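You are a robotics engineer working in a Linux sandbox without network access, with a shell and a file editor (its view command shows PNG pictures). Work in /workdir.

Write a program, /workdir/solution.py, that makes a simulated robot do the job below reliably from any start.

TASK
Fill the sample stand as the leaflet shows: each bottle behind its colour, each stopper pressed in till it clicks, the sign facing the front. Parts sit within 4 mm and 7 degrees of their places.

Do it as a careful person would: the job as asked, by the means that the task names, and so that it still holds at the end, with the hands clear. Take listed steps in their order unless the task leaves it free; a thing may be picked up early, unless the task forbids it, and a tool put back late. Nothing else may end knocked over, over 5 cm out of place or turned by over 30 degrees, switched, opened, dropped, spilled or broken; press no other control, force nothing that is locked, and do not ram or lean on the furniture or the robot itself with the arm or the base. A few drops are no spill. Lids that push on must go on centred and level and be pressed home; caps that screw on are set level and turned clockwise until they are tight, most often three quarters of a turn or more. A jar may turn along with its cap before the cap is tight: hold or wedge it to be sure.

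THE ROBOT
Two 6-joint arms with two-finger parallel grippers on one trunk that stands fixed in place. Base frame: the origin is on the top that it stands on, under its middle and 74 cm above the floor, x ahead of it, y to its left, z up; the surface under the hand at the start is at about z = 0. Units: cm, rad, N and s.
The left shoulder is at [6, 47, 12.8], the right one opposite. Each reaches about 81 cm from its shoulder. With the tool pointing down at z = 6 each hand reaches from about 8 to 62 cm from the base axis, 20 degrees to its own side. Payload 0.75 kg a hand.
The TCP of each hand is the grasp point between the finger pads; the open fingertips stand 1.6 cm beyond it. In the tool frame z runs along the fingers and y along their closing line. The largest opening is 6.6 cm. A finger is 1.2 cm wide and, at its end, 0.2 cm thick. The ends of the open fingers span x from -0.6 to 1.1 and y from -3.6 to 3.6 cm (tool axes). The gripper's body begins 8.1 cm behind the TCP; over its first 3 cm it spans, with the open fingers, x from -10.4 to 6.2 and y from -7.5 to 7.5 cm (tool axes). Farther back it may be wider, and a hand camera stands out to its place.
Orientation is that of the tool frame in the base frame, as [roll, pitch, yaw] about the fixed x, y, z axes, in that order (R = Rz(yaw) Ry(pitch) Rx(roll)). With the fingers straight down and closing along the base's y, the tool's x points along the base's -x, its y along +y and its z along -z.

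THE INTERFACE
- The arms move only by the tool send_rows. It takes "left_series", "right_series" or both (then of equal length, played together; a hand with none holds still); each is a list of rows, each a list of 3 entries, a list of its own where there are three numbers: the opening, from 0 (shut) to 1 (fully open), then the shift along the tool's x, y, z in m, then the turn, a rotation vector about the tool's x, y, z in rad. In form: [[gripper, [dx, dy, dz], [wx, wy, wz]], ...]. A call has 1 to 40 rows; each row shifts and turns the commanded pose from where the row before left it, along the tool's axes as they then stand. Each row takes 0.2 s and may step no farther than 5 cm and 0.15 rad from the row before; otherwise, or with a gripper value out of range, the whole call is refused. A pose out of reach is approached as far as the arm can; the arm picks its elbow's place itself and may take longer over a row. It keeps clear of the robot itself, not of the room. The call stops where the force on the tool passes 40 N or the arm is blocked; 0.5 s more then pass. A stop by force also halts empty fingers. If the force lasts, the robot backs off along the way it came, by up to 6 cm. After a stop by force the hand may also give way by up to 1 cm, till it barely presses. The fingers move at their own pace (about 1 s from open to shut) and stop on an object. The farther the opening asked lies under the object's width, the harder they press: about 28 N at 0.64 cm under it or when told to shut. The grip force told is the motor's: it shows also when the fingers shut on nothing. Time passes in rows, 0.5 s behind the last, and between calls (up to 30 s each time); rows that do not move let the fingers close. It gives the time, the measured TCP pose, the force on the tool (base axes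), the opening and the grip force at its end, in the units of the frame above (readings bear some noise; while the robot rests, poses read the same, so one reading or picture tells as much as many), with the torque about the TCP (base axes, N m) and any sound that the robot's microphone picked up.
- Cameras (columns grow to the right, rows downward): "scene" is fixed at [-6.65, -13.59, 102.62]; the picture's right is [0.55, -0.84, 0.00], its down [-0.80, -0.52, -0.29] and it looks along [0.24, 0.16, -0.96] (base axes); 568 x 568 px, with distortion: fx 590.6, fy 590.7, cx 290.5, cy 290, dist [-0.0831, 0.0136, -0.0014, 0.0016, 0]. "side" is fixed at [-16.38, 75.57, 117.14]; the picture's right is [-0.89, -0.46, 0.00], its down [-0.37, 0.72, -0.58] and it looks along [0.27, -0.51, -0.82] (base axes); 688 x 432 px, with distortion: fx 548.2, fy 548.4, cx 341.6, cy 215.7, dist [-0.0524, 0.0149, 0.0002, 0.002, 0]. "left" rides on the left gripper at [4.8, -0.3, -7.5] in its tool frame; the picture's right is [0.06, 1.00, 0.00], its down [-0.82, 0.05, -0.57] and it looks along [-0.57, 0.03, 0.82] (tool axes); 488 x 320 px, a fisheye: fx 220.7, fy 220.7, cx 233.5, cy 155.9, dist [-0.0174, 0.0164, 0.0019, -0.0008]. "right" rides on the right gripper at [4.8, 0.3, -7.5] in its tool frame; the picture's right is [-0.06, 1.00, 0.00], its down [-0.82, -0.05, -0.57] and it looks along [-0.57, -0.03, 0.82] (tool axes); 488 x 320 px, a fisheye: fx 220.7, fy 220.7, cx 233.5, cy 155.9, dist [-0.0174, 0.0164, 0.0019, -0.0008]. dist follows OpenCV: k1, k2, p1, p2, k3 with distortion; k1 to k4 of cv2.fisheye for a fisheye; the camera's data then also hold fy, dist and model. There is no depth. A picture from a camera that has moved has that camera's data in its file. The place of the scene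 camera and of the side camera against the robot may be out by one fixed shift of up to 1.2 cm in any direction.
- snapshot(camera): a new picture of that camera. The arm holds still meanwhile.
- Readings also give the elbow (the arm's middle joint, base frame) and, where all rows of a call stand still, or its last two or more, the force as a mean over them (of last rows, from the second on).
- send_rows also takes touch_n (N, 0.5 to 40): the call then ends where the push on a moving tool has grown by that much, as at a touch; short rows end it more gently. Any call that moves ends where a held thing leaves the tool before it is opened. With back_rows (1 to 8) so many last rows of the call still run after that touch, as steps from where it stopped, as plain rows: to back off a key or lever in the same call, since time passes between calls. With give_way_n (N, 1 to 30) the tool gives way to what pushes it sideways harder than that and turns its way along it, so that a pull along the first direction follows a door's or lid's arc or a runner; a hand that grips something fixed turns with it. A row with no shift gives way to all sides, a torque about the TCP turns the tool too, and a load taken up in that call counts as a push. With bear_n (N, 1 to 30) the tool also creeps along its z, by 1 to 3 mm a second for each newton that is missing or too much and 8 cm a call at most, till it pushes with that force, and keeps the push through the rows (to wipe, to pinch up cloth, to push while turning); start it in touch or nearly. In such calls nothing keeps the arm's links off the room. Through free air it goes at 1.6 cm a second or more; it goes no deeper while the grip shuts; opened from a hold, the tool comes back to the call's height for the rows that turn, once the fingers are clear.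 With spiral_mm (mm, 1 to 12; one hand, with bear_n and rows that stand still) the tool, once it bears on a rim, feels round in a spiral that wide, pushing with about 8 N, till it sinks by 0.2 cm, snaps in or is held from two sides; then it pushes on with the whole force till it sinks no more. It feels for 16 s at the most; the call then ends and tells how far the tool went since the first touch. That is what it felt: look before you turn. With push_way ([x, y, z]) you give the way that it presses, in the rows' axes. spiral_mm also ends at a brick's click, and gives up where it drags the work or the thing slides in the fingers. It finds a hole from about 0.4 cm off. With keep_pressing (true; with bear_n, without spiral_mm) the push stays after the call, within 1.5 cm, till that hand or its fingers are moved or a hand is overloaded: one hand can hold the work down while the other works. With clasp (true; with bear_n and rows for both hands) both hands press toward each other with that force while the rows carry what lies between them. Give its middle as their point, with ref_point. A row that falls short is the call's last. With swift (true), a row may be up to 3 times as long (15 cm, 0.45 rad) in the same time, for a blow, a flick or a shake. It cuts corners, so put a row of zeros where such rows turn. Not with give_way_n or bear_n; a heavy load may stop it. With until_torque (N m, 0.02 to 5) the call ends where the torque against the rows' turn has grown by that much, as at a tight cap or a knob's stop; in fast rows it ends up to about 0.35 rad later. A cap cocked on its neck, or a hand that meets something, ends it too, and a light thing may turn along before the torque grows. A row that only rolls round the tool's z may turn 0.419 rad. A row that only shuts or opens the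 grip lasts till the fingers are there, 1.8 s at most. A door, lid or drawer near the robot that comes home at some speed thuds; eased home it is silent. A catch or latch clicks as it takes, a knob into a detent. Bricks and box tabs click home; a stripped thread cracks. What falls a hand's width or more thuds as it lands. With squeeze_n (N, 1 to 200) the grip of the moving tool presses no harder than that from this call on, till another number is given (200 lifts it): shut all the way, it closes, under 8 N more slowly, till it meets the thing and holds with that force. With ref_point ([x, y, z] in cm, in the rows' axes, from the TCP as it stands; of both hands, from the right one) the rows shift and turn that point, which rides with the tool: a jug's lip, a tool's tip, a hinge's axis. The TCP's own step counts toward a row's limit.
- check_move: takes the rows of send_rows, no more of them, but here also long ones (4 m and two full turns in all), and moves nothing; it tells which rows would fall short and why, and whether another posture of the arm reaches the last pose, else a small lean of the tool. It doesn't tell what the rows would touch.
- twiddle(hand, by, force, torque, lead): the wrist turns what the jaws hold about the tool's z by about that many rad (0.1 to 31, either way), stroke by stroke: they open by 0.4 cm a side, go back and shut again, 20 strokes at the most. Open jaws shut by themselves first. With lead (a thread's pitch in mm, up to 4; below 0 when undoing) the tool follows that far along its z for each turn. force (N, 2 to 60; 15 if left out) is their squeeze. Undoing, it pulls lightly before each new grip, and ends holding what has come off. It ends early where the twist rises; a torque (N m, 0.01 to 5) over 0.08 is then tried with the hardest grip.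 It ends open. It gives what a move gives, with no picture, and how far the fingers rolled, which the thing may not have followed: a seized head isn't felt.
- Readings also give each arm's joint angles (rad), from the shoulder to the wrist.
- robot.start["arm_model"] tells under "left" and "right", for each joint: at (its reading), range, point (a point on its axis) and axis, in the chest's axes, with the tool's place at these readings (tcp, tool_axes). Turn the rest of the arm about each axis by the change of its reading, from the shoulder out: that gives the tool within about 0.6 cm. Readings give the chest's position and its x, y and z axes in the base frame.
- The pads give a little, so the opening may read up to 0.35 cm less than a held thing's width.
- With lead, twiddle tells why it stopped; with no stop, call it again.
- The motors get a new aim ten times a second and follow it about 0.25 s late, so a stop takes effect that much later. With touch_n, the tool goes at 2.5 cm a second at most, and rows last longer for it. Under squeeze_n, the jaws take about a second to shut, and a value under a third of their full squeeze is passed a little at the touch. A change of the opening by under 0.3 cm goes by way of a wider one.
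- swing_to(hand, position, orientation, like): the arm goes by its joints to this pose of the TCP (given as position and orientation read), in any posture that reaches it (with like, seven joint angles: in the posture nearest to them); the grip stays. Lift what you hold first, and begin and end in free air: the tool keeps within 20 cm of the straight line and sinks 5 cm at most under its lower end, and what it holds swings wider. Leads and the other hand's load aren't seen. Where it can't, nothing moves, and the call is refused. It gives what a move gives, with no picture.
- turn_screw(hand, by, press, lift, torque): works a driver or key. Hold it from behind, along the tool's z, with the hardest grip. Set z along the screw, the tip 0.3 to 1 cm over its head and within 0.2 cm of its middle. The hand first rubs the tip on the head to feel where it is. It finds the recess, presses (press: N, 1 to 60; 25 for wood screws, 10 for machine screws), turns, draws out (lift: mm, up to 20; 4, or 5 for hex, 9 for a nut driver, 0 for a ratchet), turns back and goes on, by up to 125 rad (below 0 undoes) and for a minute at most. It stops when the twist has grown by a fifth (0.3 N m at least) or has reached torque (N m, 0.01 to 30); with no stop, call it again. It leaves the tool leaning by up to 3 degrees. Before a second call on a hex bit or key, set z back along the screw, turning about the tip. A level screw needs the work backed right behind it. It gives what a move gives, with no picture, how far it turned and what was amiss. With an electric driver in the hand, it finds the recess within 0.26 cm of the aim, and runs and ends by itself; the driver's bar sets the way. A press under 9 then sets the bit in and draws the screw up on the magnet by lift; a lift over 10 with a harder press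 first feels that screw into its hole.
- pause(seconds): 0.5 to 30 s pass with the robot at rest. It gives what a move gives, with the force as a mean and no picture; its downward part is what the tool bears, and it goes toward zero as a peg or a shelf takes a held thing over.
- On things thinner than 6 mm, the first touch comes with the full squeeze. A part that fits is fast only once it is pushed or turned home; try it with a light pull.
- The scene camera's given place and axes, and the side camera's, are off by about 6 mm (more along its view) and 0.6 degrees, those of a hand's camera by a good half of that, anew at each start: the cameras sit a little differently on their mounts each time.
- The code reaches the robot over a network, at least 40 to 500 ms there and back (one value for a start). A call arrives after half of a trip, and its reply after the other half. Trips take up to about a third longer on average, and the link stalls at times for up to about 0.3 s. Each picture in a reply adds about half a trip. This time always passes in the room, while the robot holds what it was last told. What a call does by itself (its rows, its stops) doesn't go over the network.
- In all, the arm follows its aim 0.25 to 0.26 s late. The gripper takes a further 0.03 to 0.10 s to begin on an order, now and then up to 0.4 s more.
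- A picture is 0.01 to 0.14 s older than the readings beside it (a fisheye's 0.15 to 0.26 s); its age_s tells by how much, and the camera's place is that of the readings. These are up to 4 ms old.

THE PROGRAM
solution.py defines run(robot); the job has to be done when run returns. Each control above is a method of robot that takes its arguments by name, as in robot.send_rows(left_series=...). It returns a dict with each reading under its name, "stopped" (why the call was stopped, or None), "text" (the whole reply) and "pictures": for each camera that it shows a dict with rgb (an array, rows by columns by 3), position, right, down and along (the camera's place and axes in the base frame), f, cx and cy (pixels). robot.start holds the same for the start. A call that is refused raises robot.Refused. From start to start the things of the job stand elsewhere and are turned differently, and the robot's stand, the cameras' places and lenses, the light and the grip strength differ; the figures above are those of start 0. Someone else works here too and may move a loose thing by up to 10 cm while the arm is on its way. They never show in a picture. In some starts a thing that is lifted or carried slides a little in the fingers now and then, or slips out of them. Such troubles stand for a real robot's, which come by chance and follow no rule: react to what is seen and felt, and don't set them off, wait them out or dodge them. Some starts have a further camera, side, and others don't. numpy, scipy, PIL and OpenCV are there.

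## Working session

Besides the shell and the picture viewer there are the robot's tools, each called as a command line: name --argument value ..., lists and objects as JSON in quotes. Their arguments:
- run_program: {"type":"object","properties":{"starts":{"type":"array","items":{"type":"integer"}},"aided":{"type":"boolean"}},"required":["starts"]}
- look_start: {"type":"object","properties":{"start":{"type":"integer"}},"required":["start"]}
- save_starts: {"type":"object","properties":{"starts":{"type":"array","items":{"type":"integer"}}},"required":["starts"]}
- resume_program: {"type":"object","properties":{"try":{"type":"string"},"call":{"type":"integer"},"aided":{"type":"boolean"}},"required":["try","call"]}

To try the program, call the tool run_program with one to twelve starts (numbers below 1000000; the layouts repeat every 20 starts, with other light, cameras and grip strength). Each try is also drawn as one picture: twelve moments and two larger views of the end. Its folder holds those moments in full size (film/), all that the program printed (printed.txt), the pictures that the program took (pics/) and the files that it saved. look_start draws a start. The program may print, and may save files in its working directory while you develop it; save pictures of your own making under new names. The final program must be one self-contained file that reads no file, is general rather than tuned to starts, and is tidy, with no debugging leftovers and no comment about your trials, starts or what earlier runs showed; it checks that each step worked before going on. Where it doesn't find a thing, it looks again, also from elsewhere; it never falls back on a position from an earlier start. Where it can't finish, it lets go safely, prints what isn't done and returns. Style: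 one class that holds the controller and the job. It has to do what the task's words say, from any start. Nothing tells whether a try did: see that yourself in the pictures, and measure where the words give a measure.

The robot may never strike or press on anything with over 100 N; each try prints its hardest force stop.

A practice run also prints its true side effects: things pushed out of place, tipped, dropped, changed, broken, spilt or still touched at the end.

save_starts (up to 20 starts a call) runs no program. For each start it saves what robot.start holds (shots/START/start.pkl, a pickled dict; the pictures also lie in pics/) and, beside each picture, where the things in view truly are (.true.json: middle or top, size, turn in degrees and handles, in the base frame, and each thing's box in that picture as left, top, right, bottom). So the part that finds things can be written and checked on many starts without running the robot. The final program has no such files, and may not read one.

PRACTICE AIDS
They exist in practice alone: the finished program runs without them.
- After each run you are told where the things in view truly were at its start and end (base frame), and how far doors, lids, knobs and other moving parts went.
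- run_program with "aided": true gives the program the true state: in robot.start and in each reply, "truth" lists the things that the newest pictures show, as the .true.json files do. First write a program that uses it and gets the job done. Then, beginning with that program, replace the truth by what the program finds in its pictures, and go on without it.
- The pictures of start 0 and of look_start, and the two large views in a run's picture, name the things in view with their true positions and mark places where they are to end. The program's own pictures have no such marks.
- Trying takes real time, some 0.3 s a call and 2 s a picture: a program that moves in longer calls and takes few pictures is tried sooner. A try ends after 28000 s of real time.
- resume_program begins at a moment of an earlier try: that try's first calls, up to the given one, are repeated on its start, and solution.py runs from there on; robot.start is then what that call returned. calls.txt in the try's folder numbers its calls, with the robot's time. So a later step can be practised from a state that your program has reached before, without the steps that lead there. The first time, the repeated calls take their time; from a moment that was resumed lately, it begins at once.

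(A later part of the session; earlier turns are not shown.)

View /workdir/v/a.png

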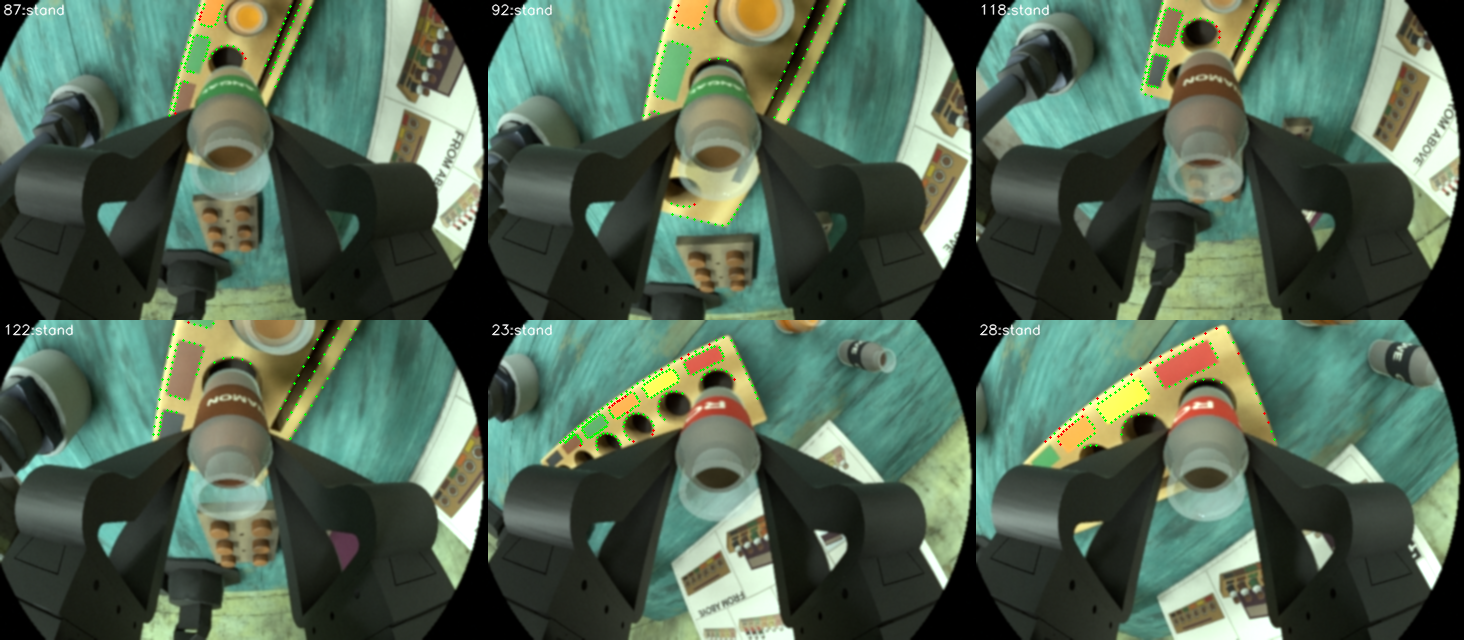

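```bash
cd /workdir && ls && wc -l src/* && cat src/a_geom.py src/b_cam.py
```

```text
__pycache__
dev
old
pics
runs
shots
solution.py
src
start0
v
  257 src/a_geom.py
  174 src/b_cam.py
  222 src/c_models.py
  317 src/d_see.py
  196 src/e_move.py
  106 src/f_plan.py
  280 src/g_job.py
 1552 total
"""Fill the sample stand: six bottles, six stoppers and the sign, in the leaflet's order.

Lengths are in cm and angles in rad; poses are 4 x 4 matrices in the base frame.
The arms read some degrees off, so one Kalman filter learns their joint offsets and
the camera mounts together with the poses of all things, from edges in the pictures.
A part that no single hand can take all the way is passed on: bottles and stoppers
by way of a free spot on the table, the sign from hand to hand.
"""
import cv2
import numpy as np
from scipy.spatial.transform import Rotation

HANDS = ('left', 'right')
OTHER = {'left': 'right', 'right': 'left'}
SIDE = {'left': 1, 'right': -1}
X, Y, Z = np.eye(3)
inv = np.linalg.inv
norm = np.linalg.norm


# ------------------------------------------------------------------ poses

def turn(vector):
    return cv2.Rodrigues(np.asarray(vector, float))[0]


def frame(place=(0, 0, 0), axes=np.eye(3)):
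    pose = np.eye(4)
    pose[:3, :3], pose[:3, 3] = axes, place
    return pose


def twist(x):
    return frame(x[:3], turn(x[3:]))


def untwist(pose):
    return np.r_[pose[:3, 3], Rotation.from_matrix(pose[:3, :3]).as_rotvec()]


def adjoint(pose):
    axes = pose[:3, :3]
    return np.block([[axes, np.cross(pose[:3, 3], axes.T).T], [np.zeros((3, 3)), axes]])


def flat(x, y, yaw=0.0, z=0.0):
    return frame((x, y, z), turn(yaw * Z))


def raised(pose, height):
    return frame(height * Z) @ pose


def apply(pose, points):
    """Points moved by one pose, or by each of a stack of poses."""
    shift = pose[:, None, :3, 3] if pose.ndim == 3 else pose[:3, 3]
    return np.asarray(points) @ np.swapaxes(pose[..., :3, :3], -1, -2) + shift


def unit(vectors):
    return vectors / (norm(vectors, axis=-1, keepdims=True) + 1e-12)


def wrap(angle):
    return (angle + np.pi) % (2 * np.pi) - np.pi


def heading(vector):
    return np.arctan2(vector[1], vector[0])


def yaw_of(pose):
    return np.arctan2(-pose[0, 1], pose[1, 1])


def tilt_of(pose):
    return np.arccos(np.clip(pose[2, 2], -1, 1))


def circle(count):
    return np.arange(count) * 2 * np.pi / count


def ring(count):
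    return np.c_[np.cos(circle(count)), np.sin(circle(count)), np.zeros(count)]


def grid(*axes):
    return np.stack(np.meshgrid(*axes, indexing='ij'), -1).reshape(-1, len(axes)).astype(float)


def line(start, end, step=2.0, angle=0.12):
    shift = end[:3, 3] - start[:3, 3]
    change = untwist(inv(start) @ end)[3:]
    count = int(max(norm(shift) / step, norm(change) / angle)) + 1
    return [frame(start[:3, 3] + share * shift, start[:3, :3] @ turn(share * change))
            for share in np.arange(1, count + 1) / count]


# ------------------------------------------------------------------ solids

def block(half, low, high, pose=np.eye(4), radius=0.0):
    """An upright box whose upright edges are rounded by the radius."""
    return pose @ frame((low + high) / 2 * Z), np.array([*half, (high - low) / 2]), radius


def post(radius, low, high, pose=np.eye(4)):
    return block((radius, radius), low, high, pose, radius)


def rod(start, end, radius):
    along = unit(end - start)
    across = unit(np.cross(along, (0.01, 0.02, 1)))
    return post(radius, -2, norm(end - start) + 2, frame(start, np.c_[across, np.cross(along, across), along]))


def moved(pose, solids):
    return [(pose @ place, half, radius) for place, half, radius in solids]


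def skin(solids):
    """Points over the surface of the solids."""
    parts = []
    for pose, half, radius in solids:
        if radius:
            points = np.vstack([radius * ring(10) + z * Z for z in np.linspace(-half[2], half[2], 4)])
        else:
            points = grid(*[np.linspace(-size, size, int(size) + 2) for size in half])
        parts.append(apply(pose, points))
    return np.vstack(parts)


def distance(points, solids, limit=6.0):
    """Signed distance of each point from the nearest solid, up to the limit."""
    nearest = np.full(points.shape[:-1], limit)
    low, high = points.reshape(-1, 3).min(0), points.reshape(-1, 3).max(0)
    for pose, half, radius in solids:
        extent = abs(pose[:3, :3]) @ half + limit
        if np.any(pose[:3, 3] + extent < low) or np.any(pose[:3, 3] - extent > high):
            continue
        x, y, z = np.moveaxis(abs((points - pose[:3, 3]) @ pose[:3, :3]) - half + (radius, radius, 0), -1, 0)
        side = np.hypot(np.maximum(x, 0), np.maximum(y, 0)) + np.minimum(np.maximum(x, y), 0) - radius
        outside = np.hypot(np.maximum(side, 0), np.maximum(z, 0))
        nearest = np.minimum(nearest, outside + np.minimum(np.maximum(side, z), 0))
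    return nearest


def blocked(eye, points, solids):
    """Which of the points a solid hides from the eye."""
    hidden = np.zeros(len(points), bool)
    end = 1 - 0.25 / norm(points - eye, axis=1)
    for pose, half, radius in solids:
        if radius:
            pose = pose @ flat(0, 0, heading((eye - pose[:3, 3]) @ pose[:3, :3]))
        start, way = (eye - pose[:3, 3]) @ pose[:3, :3], (points - eye) @ pose[:3, :3] + 1e-9
        size = half + (0.1, 0.1, 0)
        a, b = (-size - start) / way, (size - start) / way
        enter, leave = np.minimum(a, b).max(1), np.maximum(a, b).min(1)
        hidden |= (enter < leave) & (enter > 0) & (enter < end)
    return hidden


# ------------------------------------------------------------------ arm and hand

UPPER_ARM, FOREARM, HAND_LENGTH = np.array([5.955, 0, 30.0]), 30.0, 19.97
JOINT_MIN = np.array([-2.6, -1.7, 0.42, -2.9, 0.15, -2.95])
JOINT_MAX = np.array([2.6, 1.19, 3.05, 2.9, 2.15, 2.95])
COMFORT = np.array([0.3, 0.3, 0.85, 0.4, 0.4, 0.6, 0.3, 0.15, 0.3, 0.4, 0.3, 0.6])     # margins to these limits
FULL_OPENING = 6.6
PAD = np.array([0.27, 0, 1.0])      # where the fingers press, in the tool frame
ARM_BASE = [post(11.5, 0, 1.5), post(7.0, 1.5, 8), post(6.0, 8, 17), block((7, 5), 0, 6, frame(-13 * X))]
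TRUNK = post(5.0, 0, 22)
GRIPPER = [block((5.1, 7.5), -12.5, -8.1, frame(1.1 * X)), block((3.8, 3.0), -14.5, -8.1, frame(-7.7 * X)),
           block((1.5, 1.5), -9, -7, frame(4.8 * X))]
# Rows of z, least and greatest x, and how far a finger's faces lie outside the opening there.
FINGER = ((1.6, -0.2, 0.8, 0, 0.45), (0.6, -0.5, 1.1, 0.1, 0.8), (-0.5, -0.9, 1.3, 0.2, 1.2),
          (-1.6, -1.3, 1.5, 0.3, 1.7), (-2.8, -1.7, 1.9, 0.4, 2.9), (-4.3, -2.2, 2.1, 0.6, 4.0),
          (-6.2, -2.8, 2.3, 0.8, 4.2))


def tool(place, yaw, lean=0.0):
    """Fingers down, the camera looking toward yaw, the fingertips leaning that way."""
    return frame(place, turn(yaw * Z) @ turn(-lean * Y) @ np.diag([-1.0, 1, -1]))


def pinch(place, yaw, lean):
    """The tool's pose with its pads at the place."""
    return tool(place, yaw, lean) @ frame(-PAD)


def viewpoint(point, yaw, reach, slant):
    """The tool's pose with the camera seeing the point clear of the fingers, at a slant from straight down."""
    eye = point - reach * turn(yaw * Z) @ (np.sin(slant), 0, -np.cos(slant))
    return tool(eye, yaw, slant - 0.35) @ frame((-4.8, 0, 7.5))


def forward(hand, q):
    """Tool pose, elbow and wrist for six joint angles, measured from the shoulder."""
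    sign = -SIDE[hand]
    axes = turn(sign * q[0] * Z) @ turn(q[1] * Y)
    elbow = axes @ UPPER_ARM
    axes = axes @ turn(q[2] * Y)
    wrist = elbow + FOREARM * axes[:, 2]
    axes = axes @ turn(sign * q[3] * Z) @ turn(q[4] * Y) @ turn(sign * q[5] * Z)
    return frame(wrist + HAND_LENGTH * axes[:, 2], axes), elbow, wrist


def backward(hand, pose):
    """Elbow-up joint angles for a tool pose measured from the shoulder."""
    sign = -SIDE[hand]
    wrist = pose[:3, 3] - HAND_LENGTH * pose[:3, 2]
    upper, crank = norm(UPPER_ARM), np.arctan2(UPPER_ARM[0], UPPER_ARM[2])
    cosine = (wrist @ wrist - upper ** 2 - FOREARM ** 2) / (2 * upper * FOREARM)
    bend = np.arccos(np.clip(cosine, -1, 1))
    waist = heading(wrist)
    lift = (np.arctan2(norm(wrist[:2]), wrist[2]) - crank
            - np.arctan2(FOREARM * np.sin(bend), upper + FOREARM * np.cos(bend)))
    rest = (turn(waist * Z) @ turn((lift + bend + crank) * Y)).T @ pose[:3, :3]
    return np.array([sign * waist, lift, bend + crank, sign * heading(rest[:, 2]),
                     tilt_of(rest), sign * np.arctan2(rest[2, 1], -rest[2, 0])])


def fingers(opening):
    return [block((x, y / 2), low, high, frame(side * (opening + y) / 2 * Y))
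            for side in (-1, 1) for x, y, low, high in ((1.3, 1.4, -1.6, 1.6), (2.5, 4.2, -8.1, -1.6))]


def hand_points(opening):
    """Points over the fingers and the gripper, in the tool frame, and the room that each needs."""
    points = [skin(GRIPPER), grid([-3, 3], [-3, 3], [-15, -18, -21])]
    for z, low, high, inner, outer in FINGER:
        across = opening / 2 + np.linspace(inner, outer, 3)
        points.append(grid(np.linspace(low, high, 3), np.r_[across, -across], [z]))
    points = np.vstack(points)
    return points, np.interp(points[:, 2], (-8, 0.6, 1.6), (0.8, 0.25, 0.1))


def arc(start, end, pivot):
    """Poses from start to end that swing round the pivot and never turn the wrist through its stop."""
    def polar(pose):
        wrist = pose[:3, 3] - HAND_LENGTH * pose[:3, 2] - pivot
        return np.array([heading(wrist), norm(wrist[:2]), wrist[2], wrap(yaw_of(pose) - heading(wrist))])

    first, way = polar(start), polar(end) - polar(start)
    lean = [turn(-yaw_of(pose) * Z) @ pose[:3, :3] for pose in (start, end)]
    change = Rotation.from_matrix(lean[0].T @ lean[1]).as_rotvec()
    length = norm([way[0] * (first[1] + max(way[1], 0)), way[1], way[2]]) + HAND_LENGTH * norm(change)
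    count = int(max(length / 3.0, (abs(way[0] + way[3]) + norm(change)) / 0.13)) + 1
    poses = []
    for share in np.arange(1, count + 1) / count:
        bearing, radius, z, yaw = first + share * way
        axes = turn((bearing + yaw) * Z) @ lean[0] @ turn(share * change)
        wrist = pivot + (radius * np.cos(bearing), radius * np.sin(bearing), z)
        poses.append(frame(wrist + HAND_LENGTH * axes[:, 2], axes))
    return poses


# ------------------------------------------------------------------ pictures

# Colours as they look once the picture is balanced on the table top.
RGB = {name: np.array(colour, float) for name, colour in {
    'table': (75, 125, 112), 'wood': (165, 142, 82), 'dark': (40, 36, 28), 'paper': (166, 180, 159),
    'purple': (66, 42, 52), 'tray': (100, 97, 73), 'cork': (125, 96, 60),
    'red patch': (190, 78, 60), 'yellow patch': (217, 212, 60), 'orange patch': (215, 142, 50),
    'green patch': (74, 138, 81), 'brown patch': (118, 84, 58), 'black patch': (62, 69, 64),
    'red label': (125, 57, 46), 'yellow label': (132, 128, 28), 'orange label': (148, 90, 23),
    'green label': (51, 96, 53), 'brown label': (79, 57, 38), 'black label': (46, 53, 49),
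    'red spice': (104, 107, 89), 'yellow spice': (148, 148, 95), 'orange spice': (170, 139, 87),
    'green spice': (134, 121, 91), 'brown spice': (122, 108, 91), 'black spice': (90, 97, 87)}.items()}


def camera_pose(picture):
    axes = np.c_[picture['right'], picture['down'], picture['along']]
    return frame(picture['position'], Rotation.from_matrix(axes).as_matrix())


def project(view, points):
    """Pixels of points that are given in the camera's frame."""
    a, b, depth = np.moveaxis(points, -1, 0)
    k = view['dist']
    if view['model'] == 'fisheye':
        radius = np.hypot(a, b) + 1e-9
        angle = np.arctan2(radius, depth)
        t = np.minimum(angle, 1.5) ** 2
        scale = angle * (1 + t * (k[0] + t * (k[1] + t * (k[2] + t * k[3])))) / radius
        x, y = a * scale, b * scale
    else:
        a, b = a / np.maximum(depth, 1e-3), b / np.maximum(depth, 1e-3)
        t = np.minimum(a * a + b * b, 1.5)
        scale = 1 + t * (k[0] + t * (k[1] + t * k[4]))
        x = a * scale + 2 * k[2] * a * b + k[3] * (t + 2 * a * a)
        y = b * scale + k[2] * (t + 2 * b * b) + 2 * k[3] * a * b
    return np.stack([view['f'] * x + view['cx'], view['fy'] * y + view['cy']], -1)


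def cells(view, poses, points):
    """Row and column indices of the points, placed by each pose; those outside fall on the border."""
    where = project(view, apply(inv(view['pose']) @ poses, points))
    where = np.clip(where + 0.5, 0, np.subtract(view['free'].shape[::-1], 1)).astype(int)
    return where[..., 1], where[..., 0]


def sample(image, where):
    """Bilinear samples of an image at a rows x columns x 2 array of pixels."""
    where = where.astype(np.float32)
    return cv2.remap(image, where[..., 0], where[..., 1], cv2.INTER_LINEAR)


def table_gain(rgb):
    """The gain per channel that gives the table top its usual colour, or None."""
    rgb = cv2.blur(rgb, (5, 5))[::2, ::2].reshape(-1, 3).astype(float)
    red, green, blue = rgb.T
    teal = (green > 1.25 * red) & (blue > 1.12 * red) & (blue > 0.68 * green) & (green > 45)
    return RGB['table'] / np.median(rgb[teal], axis=0) if teal.mean() > 0.02 else None


def tint(rgb):
    """Two numbers for the hue and one, of little weight, for the brightness."""
    log = np.log(np.asarray(rgb, np.float32) + 12)
    return np.stack([log[..., 0] - log[..., 1] + 0.06, log[..., 2] - log[..., 1] + 0.1, 0.2 * log.mean(-1)], -1)


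def likeness(view, colour):
    """From 0 to 1, how much each pixel looks like the named colour."""
    if colour not in view['likeness']:
        wanted = tint(RGB[colour])
        tolerance = 0.11 + 0.3 * norm(wanted[:2])
        view['likeness'][colour] = np.exp(-np.sum((view['tint'] - wanted) ** 2, -1) / tolerance ** 2)
    return view['likeness'][colour]


def rate(view, marks, poses):
    """How well the picture shows coloured marks at each pose: near 1 if all match, below 0 if none.

    marks lists (points, colour, weight); a negative weight asks for any other colour."""
    total = np.zeros(len(poses))
    for points, colour, weight in marks:
        evidence = (likeness(view, colour) - 0.35) * (view['free'] > 0)
        total += weight * evidence[cells(view, poses, points)].mean(1)
    return total / sum(0.65 * weight if weight > 0 else -0.35 * weight for _, _, weight in marks)


def facing(poses, eye):
    """The poses, turned about their z until their x faces the eye."""
    x, y, _ = np.einsum('ni,nij->jn', eye - poses[:, :3, 3], poses[:, :3, :3])
    spin = np.tile(np.eye(4), (len(poses), 1, 1))
    spin[:, :3, :3] = Rotation.from_rotvec(np.outer(np.arctan2(y, x), Z)).as_matrix()
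    return poses @ spin


def scatter(places, attitudes):
    """Every attitude (a pose) shifted to every place."""
    poses = np.repeat(np.array(attitudes)[None], len(places), 0)
    poses[:, :, :3, 3] += places[:, None]
    return poses.reshape(-1, 4, 4)


def square(centre, reach, step):
    """Places on the table round a centre; the reach may differ along x and y."""
    counts = np.round(np.broadcast_to(reach, 2) / step)
    return grid(*[middle + step * np.arange(-count, count + 1) for middle, count in zip(centre, counts)], [0])


def jostle(poses, step, angles):
    """The poses, each shifted a step every level way and turned on the spot by each angle."""
    turned = np.repeat(poses[None], len(angles), 0)
    turned[:, :, :3, :3] = np.array([turn(angle * Z) for angle in angles])[:, None] @ poses[:, :3, :3]
    return scatter(step * square((0, 0), 1, 1), turned.reshape(-1, 4, 4))


def edges(points, along, outward, step, purity=0.6, weight=1.0):
    """Rows of place, direction, outward direction, outward step of colour, purity and weight.

    The purity is how closely the step in the picture has to match."""
    points = np.asarray(points, float)
    parts = [np.broadcast_to(part, points.shape) for part in (points, along, outward, unit(np.array(step, float)))]
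    return np.c_[np.hstack(parts), np.full(len(points), purity), np.full(len(points), weight)]


def seek_edges(view, seen, model, width):
    """For each edge point in sight, the matching colour step within width pixels, if any."""
    place = project(view, apply(seen, model[:, :3]))
    along = project(view, apply(seen, model[:, :3] + 0.01 * model[:, 3:6])) - place
    outward = project(view, apply(seen, model[:, :3] + 0.01 * model[:, 6:9])) - place
    normal = unit(np.c_[along[:, 1], -along[:, 0]])
    normal *= np.where(np.sum(normal * outward, 1) < 0, -1, 1)[:, None]
    steps = np.arange(-width - 1, width + 1.01, 0.5)
    track = place[:, None] + steps[None, :, None] * normal[:, None]
    free = sample(view['free'], track) > 250
    profile = sample(view['image'], track)
    slope = profile[:, 2:] - profile[:, :-2]
    match = np.einsum('nsc,nc->ns', slope, model[:, 9:12])
    match = np.where(match > model[:, 12:13] * norm(slope, axis=2), match, 0.3 * match)
    peak = (match[:, 1:-1] >= match[:, 2:]) & (match[:, 1:-1] > match[:, :-2]) & free[:, :-4] & free[:, 4:]
    rank = peak * np.sqrt(np.maximum(match[:, 1:-1], 0)) * np.exp(-0.5 * (steps[2:-2] / width) ** 2)
    rows, k = np.arange(len(model)), rank.argmax(1)
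    a, b, c = match[rows, k], match[rows, k + 1], match[rows, k + 2]
    offset = steps[k + 2] + 0.25 * (a - c) / np.minimum(a - 2 * b + c, -1e-6)
    visible = free[:, len(steps) // 2]
    return visible, visible & peak[rows, k] & (b > 2), place + offset[:, None] * normal, normal


def fit_edges(view, seen, spread, outline, widths, start):
    """Fit a thing's pose in the camera's frame, which is expected with a covariance in its own frame.

    outline(eye) gives the edges that show from the eye; they are sought round the pose start.
    Returns how many edge points fit, their share of those in sight, the pose and its covariance."""
    prior, x = inv(spread), untwist(inv(seen) @ start)
    for width in widths:
        pose = seen @ twist(x)
        model = outline(inv(pose)[:3, 3])
        if len(model) < 8:
            return 0, 0.0, seen, spread
        visible, found, target, normal = seek_edges(view, pose, model, width)
        if found.sum() < 8:
            return 0, 0.0, seen, spread
        points, target, normal = model[found, :3], target[found], normal[found]
        for _ in range(3):
            local = apply(seen @ twist(x), points)
            place = project(view, local)
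            miss = np.sum((place - target) * normal, 1)
            slope = np.stack([np.sum((project(view, local + 1e-3 * d) - place) * normal, 1)
                              for d in seen[:3, :3].T], 1) * 1e3
            jacobian = np.c_[slope, np.cross(points @ turn(x[3:]).T, slope)]
            weight = model[found, 13] / (1 + (miss / (0.22 * width)) ** 2) / (0.25 * width ** 2)
            information = jacobian.T @ (jacobian * weight[:, None]) + prior
            x = x - np.linalg.solve(information, jacobian.T @ (weight * miss) + prior @ x)
    good = int(np.sum(abs(miss) < np.maximum(1, 0.05 * norm(slope, axis=1))))
    return good, good / visible.sum(), seen @ twist(x), inv(information)
```

```bash
cd /workdir && cat src/c_models.py
```

```text
# ------------------------------------------------------------------ the things
# Each thing's frame lies under its middle, z up; the front of the stand and the sign is toward -y.

BOTTLES = ('red', 'yellow', 'orange', 'green', 'brown', 'black')
STOPPERS = tuple(f'stopper {number}' for number in range(1, 7))
PARTS = BOTTLES + STOPPERS + ('sign',)
KIND = {**{name: name for name in ('stand', 'tray', 'leaflet', 'holder', 'sign')},
        **dict.fromkeys(BOTTLES, 'bottle'), **dict.fromkeys(STOPPERS, 'stopper')}
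ROUND = ('bottle', 'stopper')

STAND_TOP, STAND_HALF = 4.0, (16.38, 5.12)
HOLES = np.c_[5.2 * (np.arange(6) - 2.5), np.full(6, -0.6), np.zeros(6)]
HOLE_FLOOR, HOLE_RADIUS, PATCH_Y, PATCH_HALF = 1.4, 1.91, -3.85, (2.0, 0.85)
SLOT_FLOOR, SLOT_Y, SLOT_HALF = 2.05, 3.61, (10.06, 0.435)
SIGN_HALF = np.array([10.0, 0.4, 7.25])
TRAY_SEATS = grid([-5.5, 0, 5.5], [-2.8, 2.8], [0.7])
STOPPER_SEAT = 7.1                  # above the foot of its bottle
LEAFLET_FACE = frame(-9.65 * Y, turn(-0.468 * X))
SOLIDS = {
    'stand': [block((16.5, 5.2), 0, STAND_TOP)],
    'tray': [block((8.3, 5.5), 0, 1.8)],
    'holder': [block((11.6, 2.0), 0, 2.4)],
    'leaflet': [block((21.5, 3), 0, 30, LEAFLET_FACE @ frame(2.5 * Y))],
    'sign': [block(SIGN_HALF[:2], 0, 2 * SIGN_HALF[2])],
    'bottle': [post(1.7, 0, 6.7), post(1.25, 6.7, 8.2)],
    'stopper': [post(0.9, 0, 1.1), post(1.35, 1.1, 2.6)]}
CORE = {'stand': (0, 2.2, STAND_TOP), 'tray': (0, 0, 1.8), 'leaflet': (0, -4, 11), 'sign': (0, 0, 14),
        'bottle': (0, 0, 5.5), 'stopper': (0, 0, 2.3)}
RESTS = {**dict.fromkeys(('stand', 'leaflet'), [flat(0, 0, yaw) for yaw in circle(64)]),
         **dict.fromkeys(('tray', 'sign'), [flat(0, 0, yaw) for yaw in circle(48)[:24]]),
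         **dict.fromkeys(ROUND, [np.eye(4)])}
RESTS['sign'] = [raised(pose, 0.45) for pose in RESTS['sign']]
LEAST_EDGES = {'stand': 50, 'sign': 25, 'bottle': 20, 'stopper': 14}
LEAST_SHARE = {'stand': 0.65, 'sign': 0.4, 'bottle': 0.42, 'stopper': 0.5}
FINGER_LINES = np.array([[(0.628, 0, 1.481), (-0.112, 0, 1.488)],
                         [(-0.112, 0, 1.488), (-2.704, 0.726, -5.7)],
                         [(0.858, 0.121, 1.6), (1.697, 1.973, -2.6)]])
GLASS = np.array([0.3, 0.5, 0.8])   # the step of colour into glass
FROM_CORK, FROM_PURPLE = (-0.6, 0.8, 0), (-0.35, 0.9, 0.05)


def rectangle(x, y, z, half, spacing):
    """Points round a level rectangle, with their directions and outward directions."""
    points, outward = [], []
    for axis, other in ((0, 1), (1, 0)):
        count = int(2 * half[other] / spacing) + 1
        for side in (-1, 1):
            for share in (np.arange(count) + 0.5) / count * 2 - 1:
                out = side * np.eye(3)[axis]
                points.append((x, y, z) + half[axis] * out + share * (half[other] - 0.15) * np.eye(3)[other])
                outward.append(out)
    return np.array(points), np.cross(Z, outward), np.array(outward)


def hoop(radius, z, count=32):
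    """Points round a level circle, with their directions and outward directions."""
    return radius * ring(count) + z * Z, np.cross(Z, ring(count)), ring(count)


def band(radius, angles, heights):
    return np.array([(radius * np.cos(angle), radius * np.sin(angle), z) for angle in angles for z in heights])


def toward(model, eye):
    """For each edge point, the cosine between its outward direction and the way to the eye."""
    return np.sum(unit(eye - model[:, :3]) * model[:, 6:9], 1)


def belt(eye, radius, z, outward, step, **options):
    """The part in sight of an edge round a cylinder."""
    model = edges(*hoop(radius, z), step, **options)
    model = model[toward(model, eye) > 0.08]
    model[:, 6:9] = outward
    return model


def flanks(eye, radius, low, high, step, **options):
    """The two straight outlines of a cylinder."""
    spread = np.arccos(min(radius / (norm(eye[:2]) + 1e-9), 1))
    parts = []
    for angle in (heading(eye) - spread, heading(eye) + spread):
        points = band(radius, [angle], np.arange(low, high, 0.35))
        parts.append(edges(points, Z, band(1, [angle], [0]), step, **options))
    return np.vstack(parts)[:None if spread > 0.7 else 0]


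STAND_PRINT = np.vstack(
    [edges(hole + hoop(HOLE_RADIUS, STAND_TOP, 20)[0], *hoop(1, 0, 20)[1:], RGB['wood'] - RGB['dark'], weight=0.3)
     for hole in HOLES]
    + [edges(*rectangle(hole[0], PATCH_Y, STAND_TOP, PATCH_HALF, 0.5), RGB['wood'] - RGB[colour + ' patch'])
       for hole, colour in zip(HOLES, BOTTLES)]
    + [edges(*rectangle(0, SLOT_Y, STAND_TOP, SLOT_HALF, 0.7), RGB['wood'] - RGB['dark'])])
STAND_RIM = edges(*rectangle(0, 0, STAND_TOP, STAND_HALF, 0.8), RGB['table'] - RGB['wood'], weight=0.6)


def stand_outline(eye):
    return np.vstack([STAND_PRINT, STAND_RIM[toward(STAND_RIM, eye) < 0]])


def bottle_outline(eye, colour):
    label, spice = RGB[colour + ' label'], RGB[colour + ' spice']
    parts = [belt(eye, 1.7, 2.8, -Z, spice - label), belt(eye, 1.7, 5.68, Z, spice - label),
             flanks(eye, 1.7, 3.0, 5.6, RGB['table'] - label, purity=0.2),
             belt(eye, 1.65, 0.1, -Z, RGB['table'] - spice, purity=0.2, weight=0.3)]
    if unit(eye - 8.2 * Z)[2] > 0.5:
        throat = edges(*hoop(0.995, 6.97), GLASS)
        parts += [edges(*hoop(1.245, 8.2), -GLASS), edges(*hoop(0.995, 8.2), GLASS),
                  throat[(toward(throat, eye) < -0.15) & (unit(eye - 8.2 * Z)[2] > 0.65)]]
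    else:
        parts.append(flanks(eye, 1.245, 7.1, 8.1, -GLASS))
    return np.vstack(parts)


def stopper_outline(eye):
    parts = [flanks(eye, 1.35, 1.25, 2.5, FROM_CORK, purity=0)]
    for radius, z, side in ((1.32, 2.57, 1), (1.35, 1.1, -1)):
        rim = edges(*hoop(radius, z), FROM_CORK, purity=0)
        parts.append(rim[toward(rim, eye) * side * (eye[2] - z) < 0])
    return np.vstack(parts)


def sign_outline(eye):
    """The edges of the board that have the background beside them."""
    middle = SIGN_HALF[2] * Z
    parts = []
    for axis in range(3):
        a, b = (axis + 1) % 3, (axis + 2) % 3
        for side_a, side_b in grid([-1, 1], [-1, 1]):
            shown = [side * (eye - middle)[k] > SIGN_HALF[k] for k, side in ((a, side_a), (b, side_b))]
            if shown[0] != shown[1]:
                out_a, out_b = side_a * np.eye(3)[a], side_b * np.eye(3)[b]
                along = np.linspace(-1, 1, int(4 * SIGN_HALF[axis]) + 3) * (SIGN_HALF[axis] - 0.2)
                points = middle + SIGN_HALF * (out_a + out_b) + np.outer(along, np.eye(3)[axis])
                parts.append(edges(points, np.eye(3)[axis], out_b if shown[0] else out_a, FROM_PURPLE, purity=0))
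    return np.vstack(parts)


def finger_lines(opening, side):
    return (FINGER_LINES + opening / 2 * Y) * (1, side, 1)


def finger_outline(opening):
    parts = []
    for side in (-1, 1):
        shares = (np.linspace(0.2, 0.8, 6), np.linspace(0.05, 0.9, 22), np.linspace(0.06, 0.8, 18))
        for (a, b), share, outward in zip(finger_lines(opening, side), shares, (-side * Y, -side * Y, X)):
            parts.append(edges(a + share[:, None] * (b - a), b - a, outward, (1, 1.2, 1)))
    return np.vstack(parts)


OUTLINES = {'stand': stand_outline, 'sign': sign_outline, **dict.fromkeys(STOPPERS, stopper_outline),
            **{colour: lambda eye, colour=colour: bottle_outline(eye, colour) for colour in BOTTLES}}

# Coloured marks by which things are searched for; the x of a round thing faces the camera.
MARKS = {
    'stand': [(grid(hole[0] + np.array([-1.2, 0, 1.2]), PATCH_Y + np.array([-0.3, 0.3]), [STAND_TOP]),
               colour + ' patch', 0.5) for hole, colour in zip(HOLES, BOTTLES)]
    + [(np.vstack([grid(np.linspace(-15.6, 15.6, 13), [2.2], [STAND_TOP]),
                   grid(np.linspace(-15.6, 15.6, 7), [-2.2, -0.6], [STAND_TOP]),
                   grid([-15, -12.5, 12.5, 15], [4.2], [STAND_TOP])]), 'wood', 3),
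       (np.vstack([HOLES + STAND_TOP * Z, grid(np.linspace(-9, 9, 7), [SLOT_Y], [STAND_TOP])]), 'wood', -0.6),
       (rectangle(0, 0, 2.0, (19, 7.7), 4)[0], 'wood', -1.2)],
    'tray': [(np.vstack([grid([-7.6, -2.75, 2.75, 7.6], [-4.8, -1.5, 1.5, 4.8], [1.8]),
                         grid([-5.5, 0, 5.5], [0], [1.8])]), 'tray', 2),
             (TRAY_SEATS + 2.5 * Z, 'cork', 0.7),
             (rectangle(0, 0, 0.9, (9.6, 6.8), 3)[0], 'table', 1.5)],
    'leaflet': [(apply(LEAFLET_FACE, grid(np.linspace(-20, 20, 9), [0], [1, 5, 12, 20, 28])), 'paper', 2),
                (apply(LEAFLET_FACE, grid([-22, 22], [0], [2, 6, 10])), 'paper', -1),
                (grid(np.linspace(-20, 20, 9), [-10.6], [0]), 'table', 1)],
    'sign': [(grid(np.linspace(-9.4, 9.4, 7), [0], [3.5, 6, 8.3, 14.3]), 'purple', 3),
             (np.vstack([grid([-10.7, 10.7], [0], [4, 8, 12, 14]),
                         grid(np.linspace(-9, 9, 5), [-1.4, 1.4], [2.4])]), 'purple', -1.5),
             (grid(np.linspace(-11, 11, 6), [-1.4, 1.4], [2.4]), 'table', -1)],
    **dict.fromkeys(STOPPERS, [(np.vstack([hoop(1.0, 2.6, 8)[0], hoop(0.4, 2.6, 4)[0]]), 'cork', 2),
                               (band(1.9, np.linspace(1.2, 5.08, 8), [2.6]), 'cork', -1.5),
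                               (band(2.0, np.linspace(-0.8, 0.8, 3), [1.1]), 'cork', -0.5)]),
    **{colour: [(band(1.7, np.linspace(-0.9, 0.9, 5), [3.4, 5.0]), colour + ' label', 2),
                (np.vstack([band(1.5, np.linspace(-1.2, 1.2, 5), [6.3]), band(1.7, [-0.5, 0.5], [1.6])]),
                 colour + ' spice', 2),
                (band(2.4, [-1.5, 1.5], [1.5, 4, 6.5]), 'table', 0.8)] for colour in BOTTLES}}
PRINT_MARKS = [(grid(np.linspace(-8, 8, 9), [0], [9.8, 11.2, 12.8]), 'purple', -1)]


# ------------------------------------------------------------------ how the parts are handled

SEATS = {**{colour: ('stand', frame(hole + HOLE_FLOOR * Z)) for colour, hole in zip(BOTTLES, HOLES)},
         **{stopper: (colour, frame(STOPPER_SEAT * Z)) for stopper, colour in zip(STOPPERS, BOTTLES)},
         'sign': ('stand', frame((0, SLOT_Y, SLOT_FLOOR)))}
DEPTH = {'bottle': STAND_TOP - HOLE_FLOOR, 'stopper': 1.1, 'sign': STAND_TOP - SLOT_FLOOR}
PAD_HEIGHT = {'bottle': 4.8, 'stopper': 2.05, 'sign': 12.3}
PICK_RISE = {'bottle': 5.2, 'stopper': 2.4, 'sign': 4.0}    # from the grip up to where the fingers are clear
OPENING = {'bottle': 5.0, 'stopper': 4.4, 'sign': 3.0}
WIDTH = {'bottle': (2.9, 3.7), 'stopper': (2.2, 2.9), 'sign': (0.5, 1.0)}
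CLEAR_HEIGHT = 13.0     # of a part's foot over the filled stand
SETTLE_RISE = 2.0
BIAS_MAX = np.array([1.5] * 3 + [0.06] * 3)
LEANS, LYING_LEANS = (0, 0.2, 0.35, 0.5, 0.6, -0.2, -0.4), (0, 0.3, 0.55, 0.75, 0.95, -0.3, -0.55, -0.7)
SIGN_GRIPS = [pinch((x, 0, PAD_HEIGHT['sign']), yaw, lean)
              for x, yaw, lean in grid((-8.3, -6, -4, -2, 0, 2, 4, 6, 8.3), (0, np.pi), (-0.3, 0, 0.25, 0.45, 0.65))]
MEETINGS = [flat(x, y, yaw, 14.0) for x, y, yaw in grid((20, 28), (-7, 0, 7), circle(12))]
PASSING_COST = 2.5
FEET = {**dict.fromkeys(ROUND, np.zeros((1, 3))), 'sign': grid([-7, 7], [0], [0])}
CALIBRATION_VIEWS = ((0, 30, 0.45), (0.9, 26, 0.35), (-0.9, 26, 0.35), (0, 23, 0.8), (0.5, 30, 0.7), (-0.5, 30, 0.7))
LOOKOUTS = np.array([(42, 45, 0), (42, 18, 0), (12, 20, 0), (20, 62, 0), (25, -5, 0)])


def awkwardness(held):
    """A cost for holding a part aslant or off its middle."""
    grip = inv(held)
    return 2.5 * tilt_of(grip @ np.diag([1, -1, -1, 1])) ** 2 + 0.025 * norm(apply(grip, PAD)[:2]) ** 2


def centred(held, kind):
    """A part's pose in the tool frame once the fingers have squared and centred it."""
    if kind in ROUND:
        change = np.cross(held[:3, 2], unit(held[:3, 2] * (1, 0, 1)))
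    else:
        change = np.cross(held[:3, 1], np.sign(held[1, 1]) * Y)
    held = frame(PAD, turn(change)) @ frame(-PAD) @ held
    return frame(-held[1, 3] * Y) @ held
```

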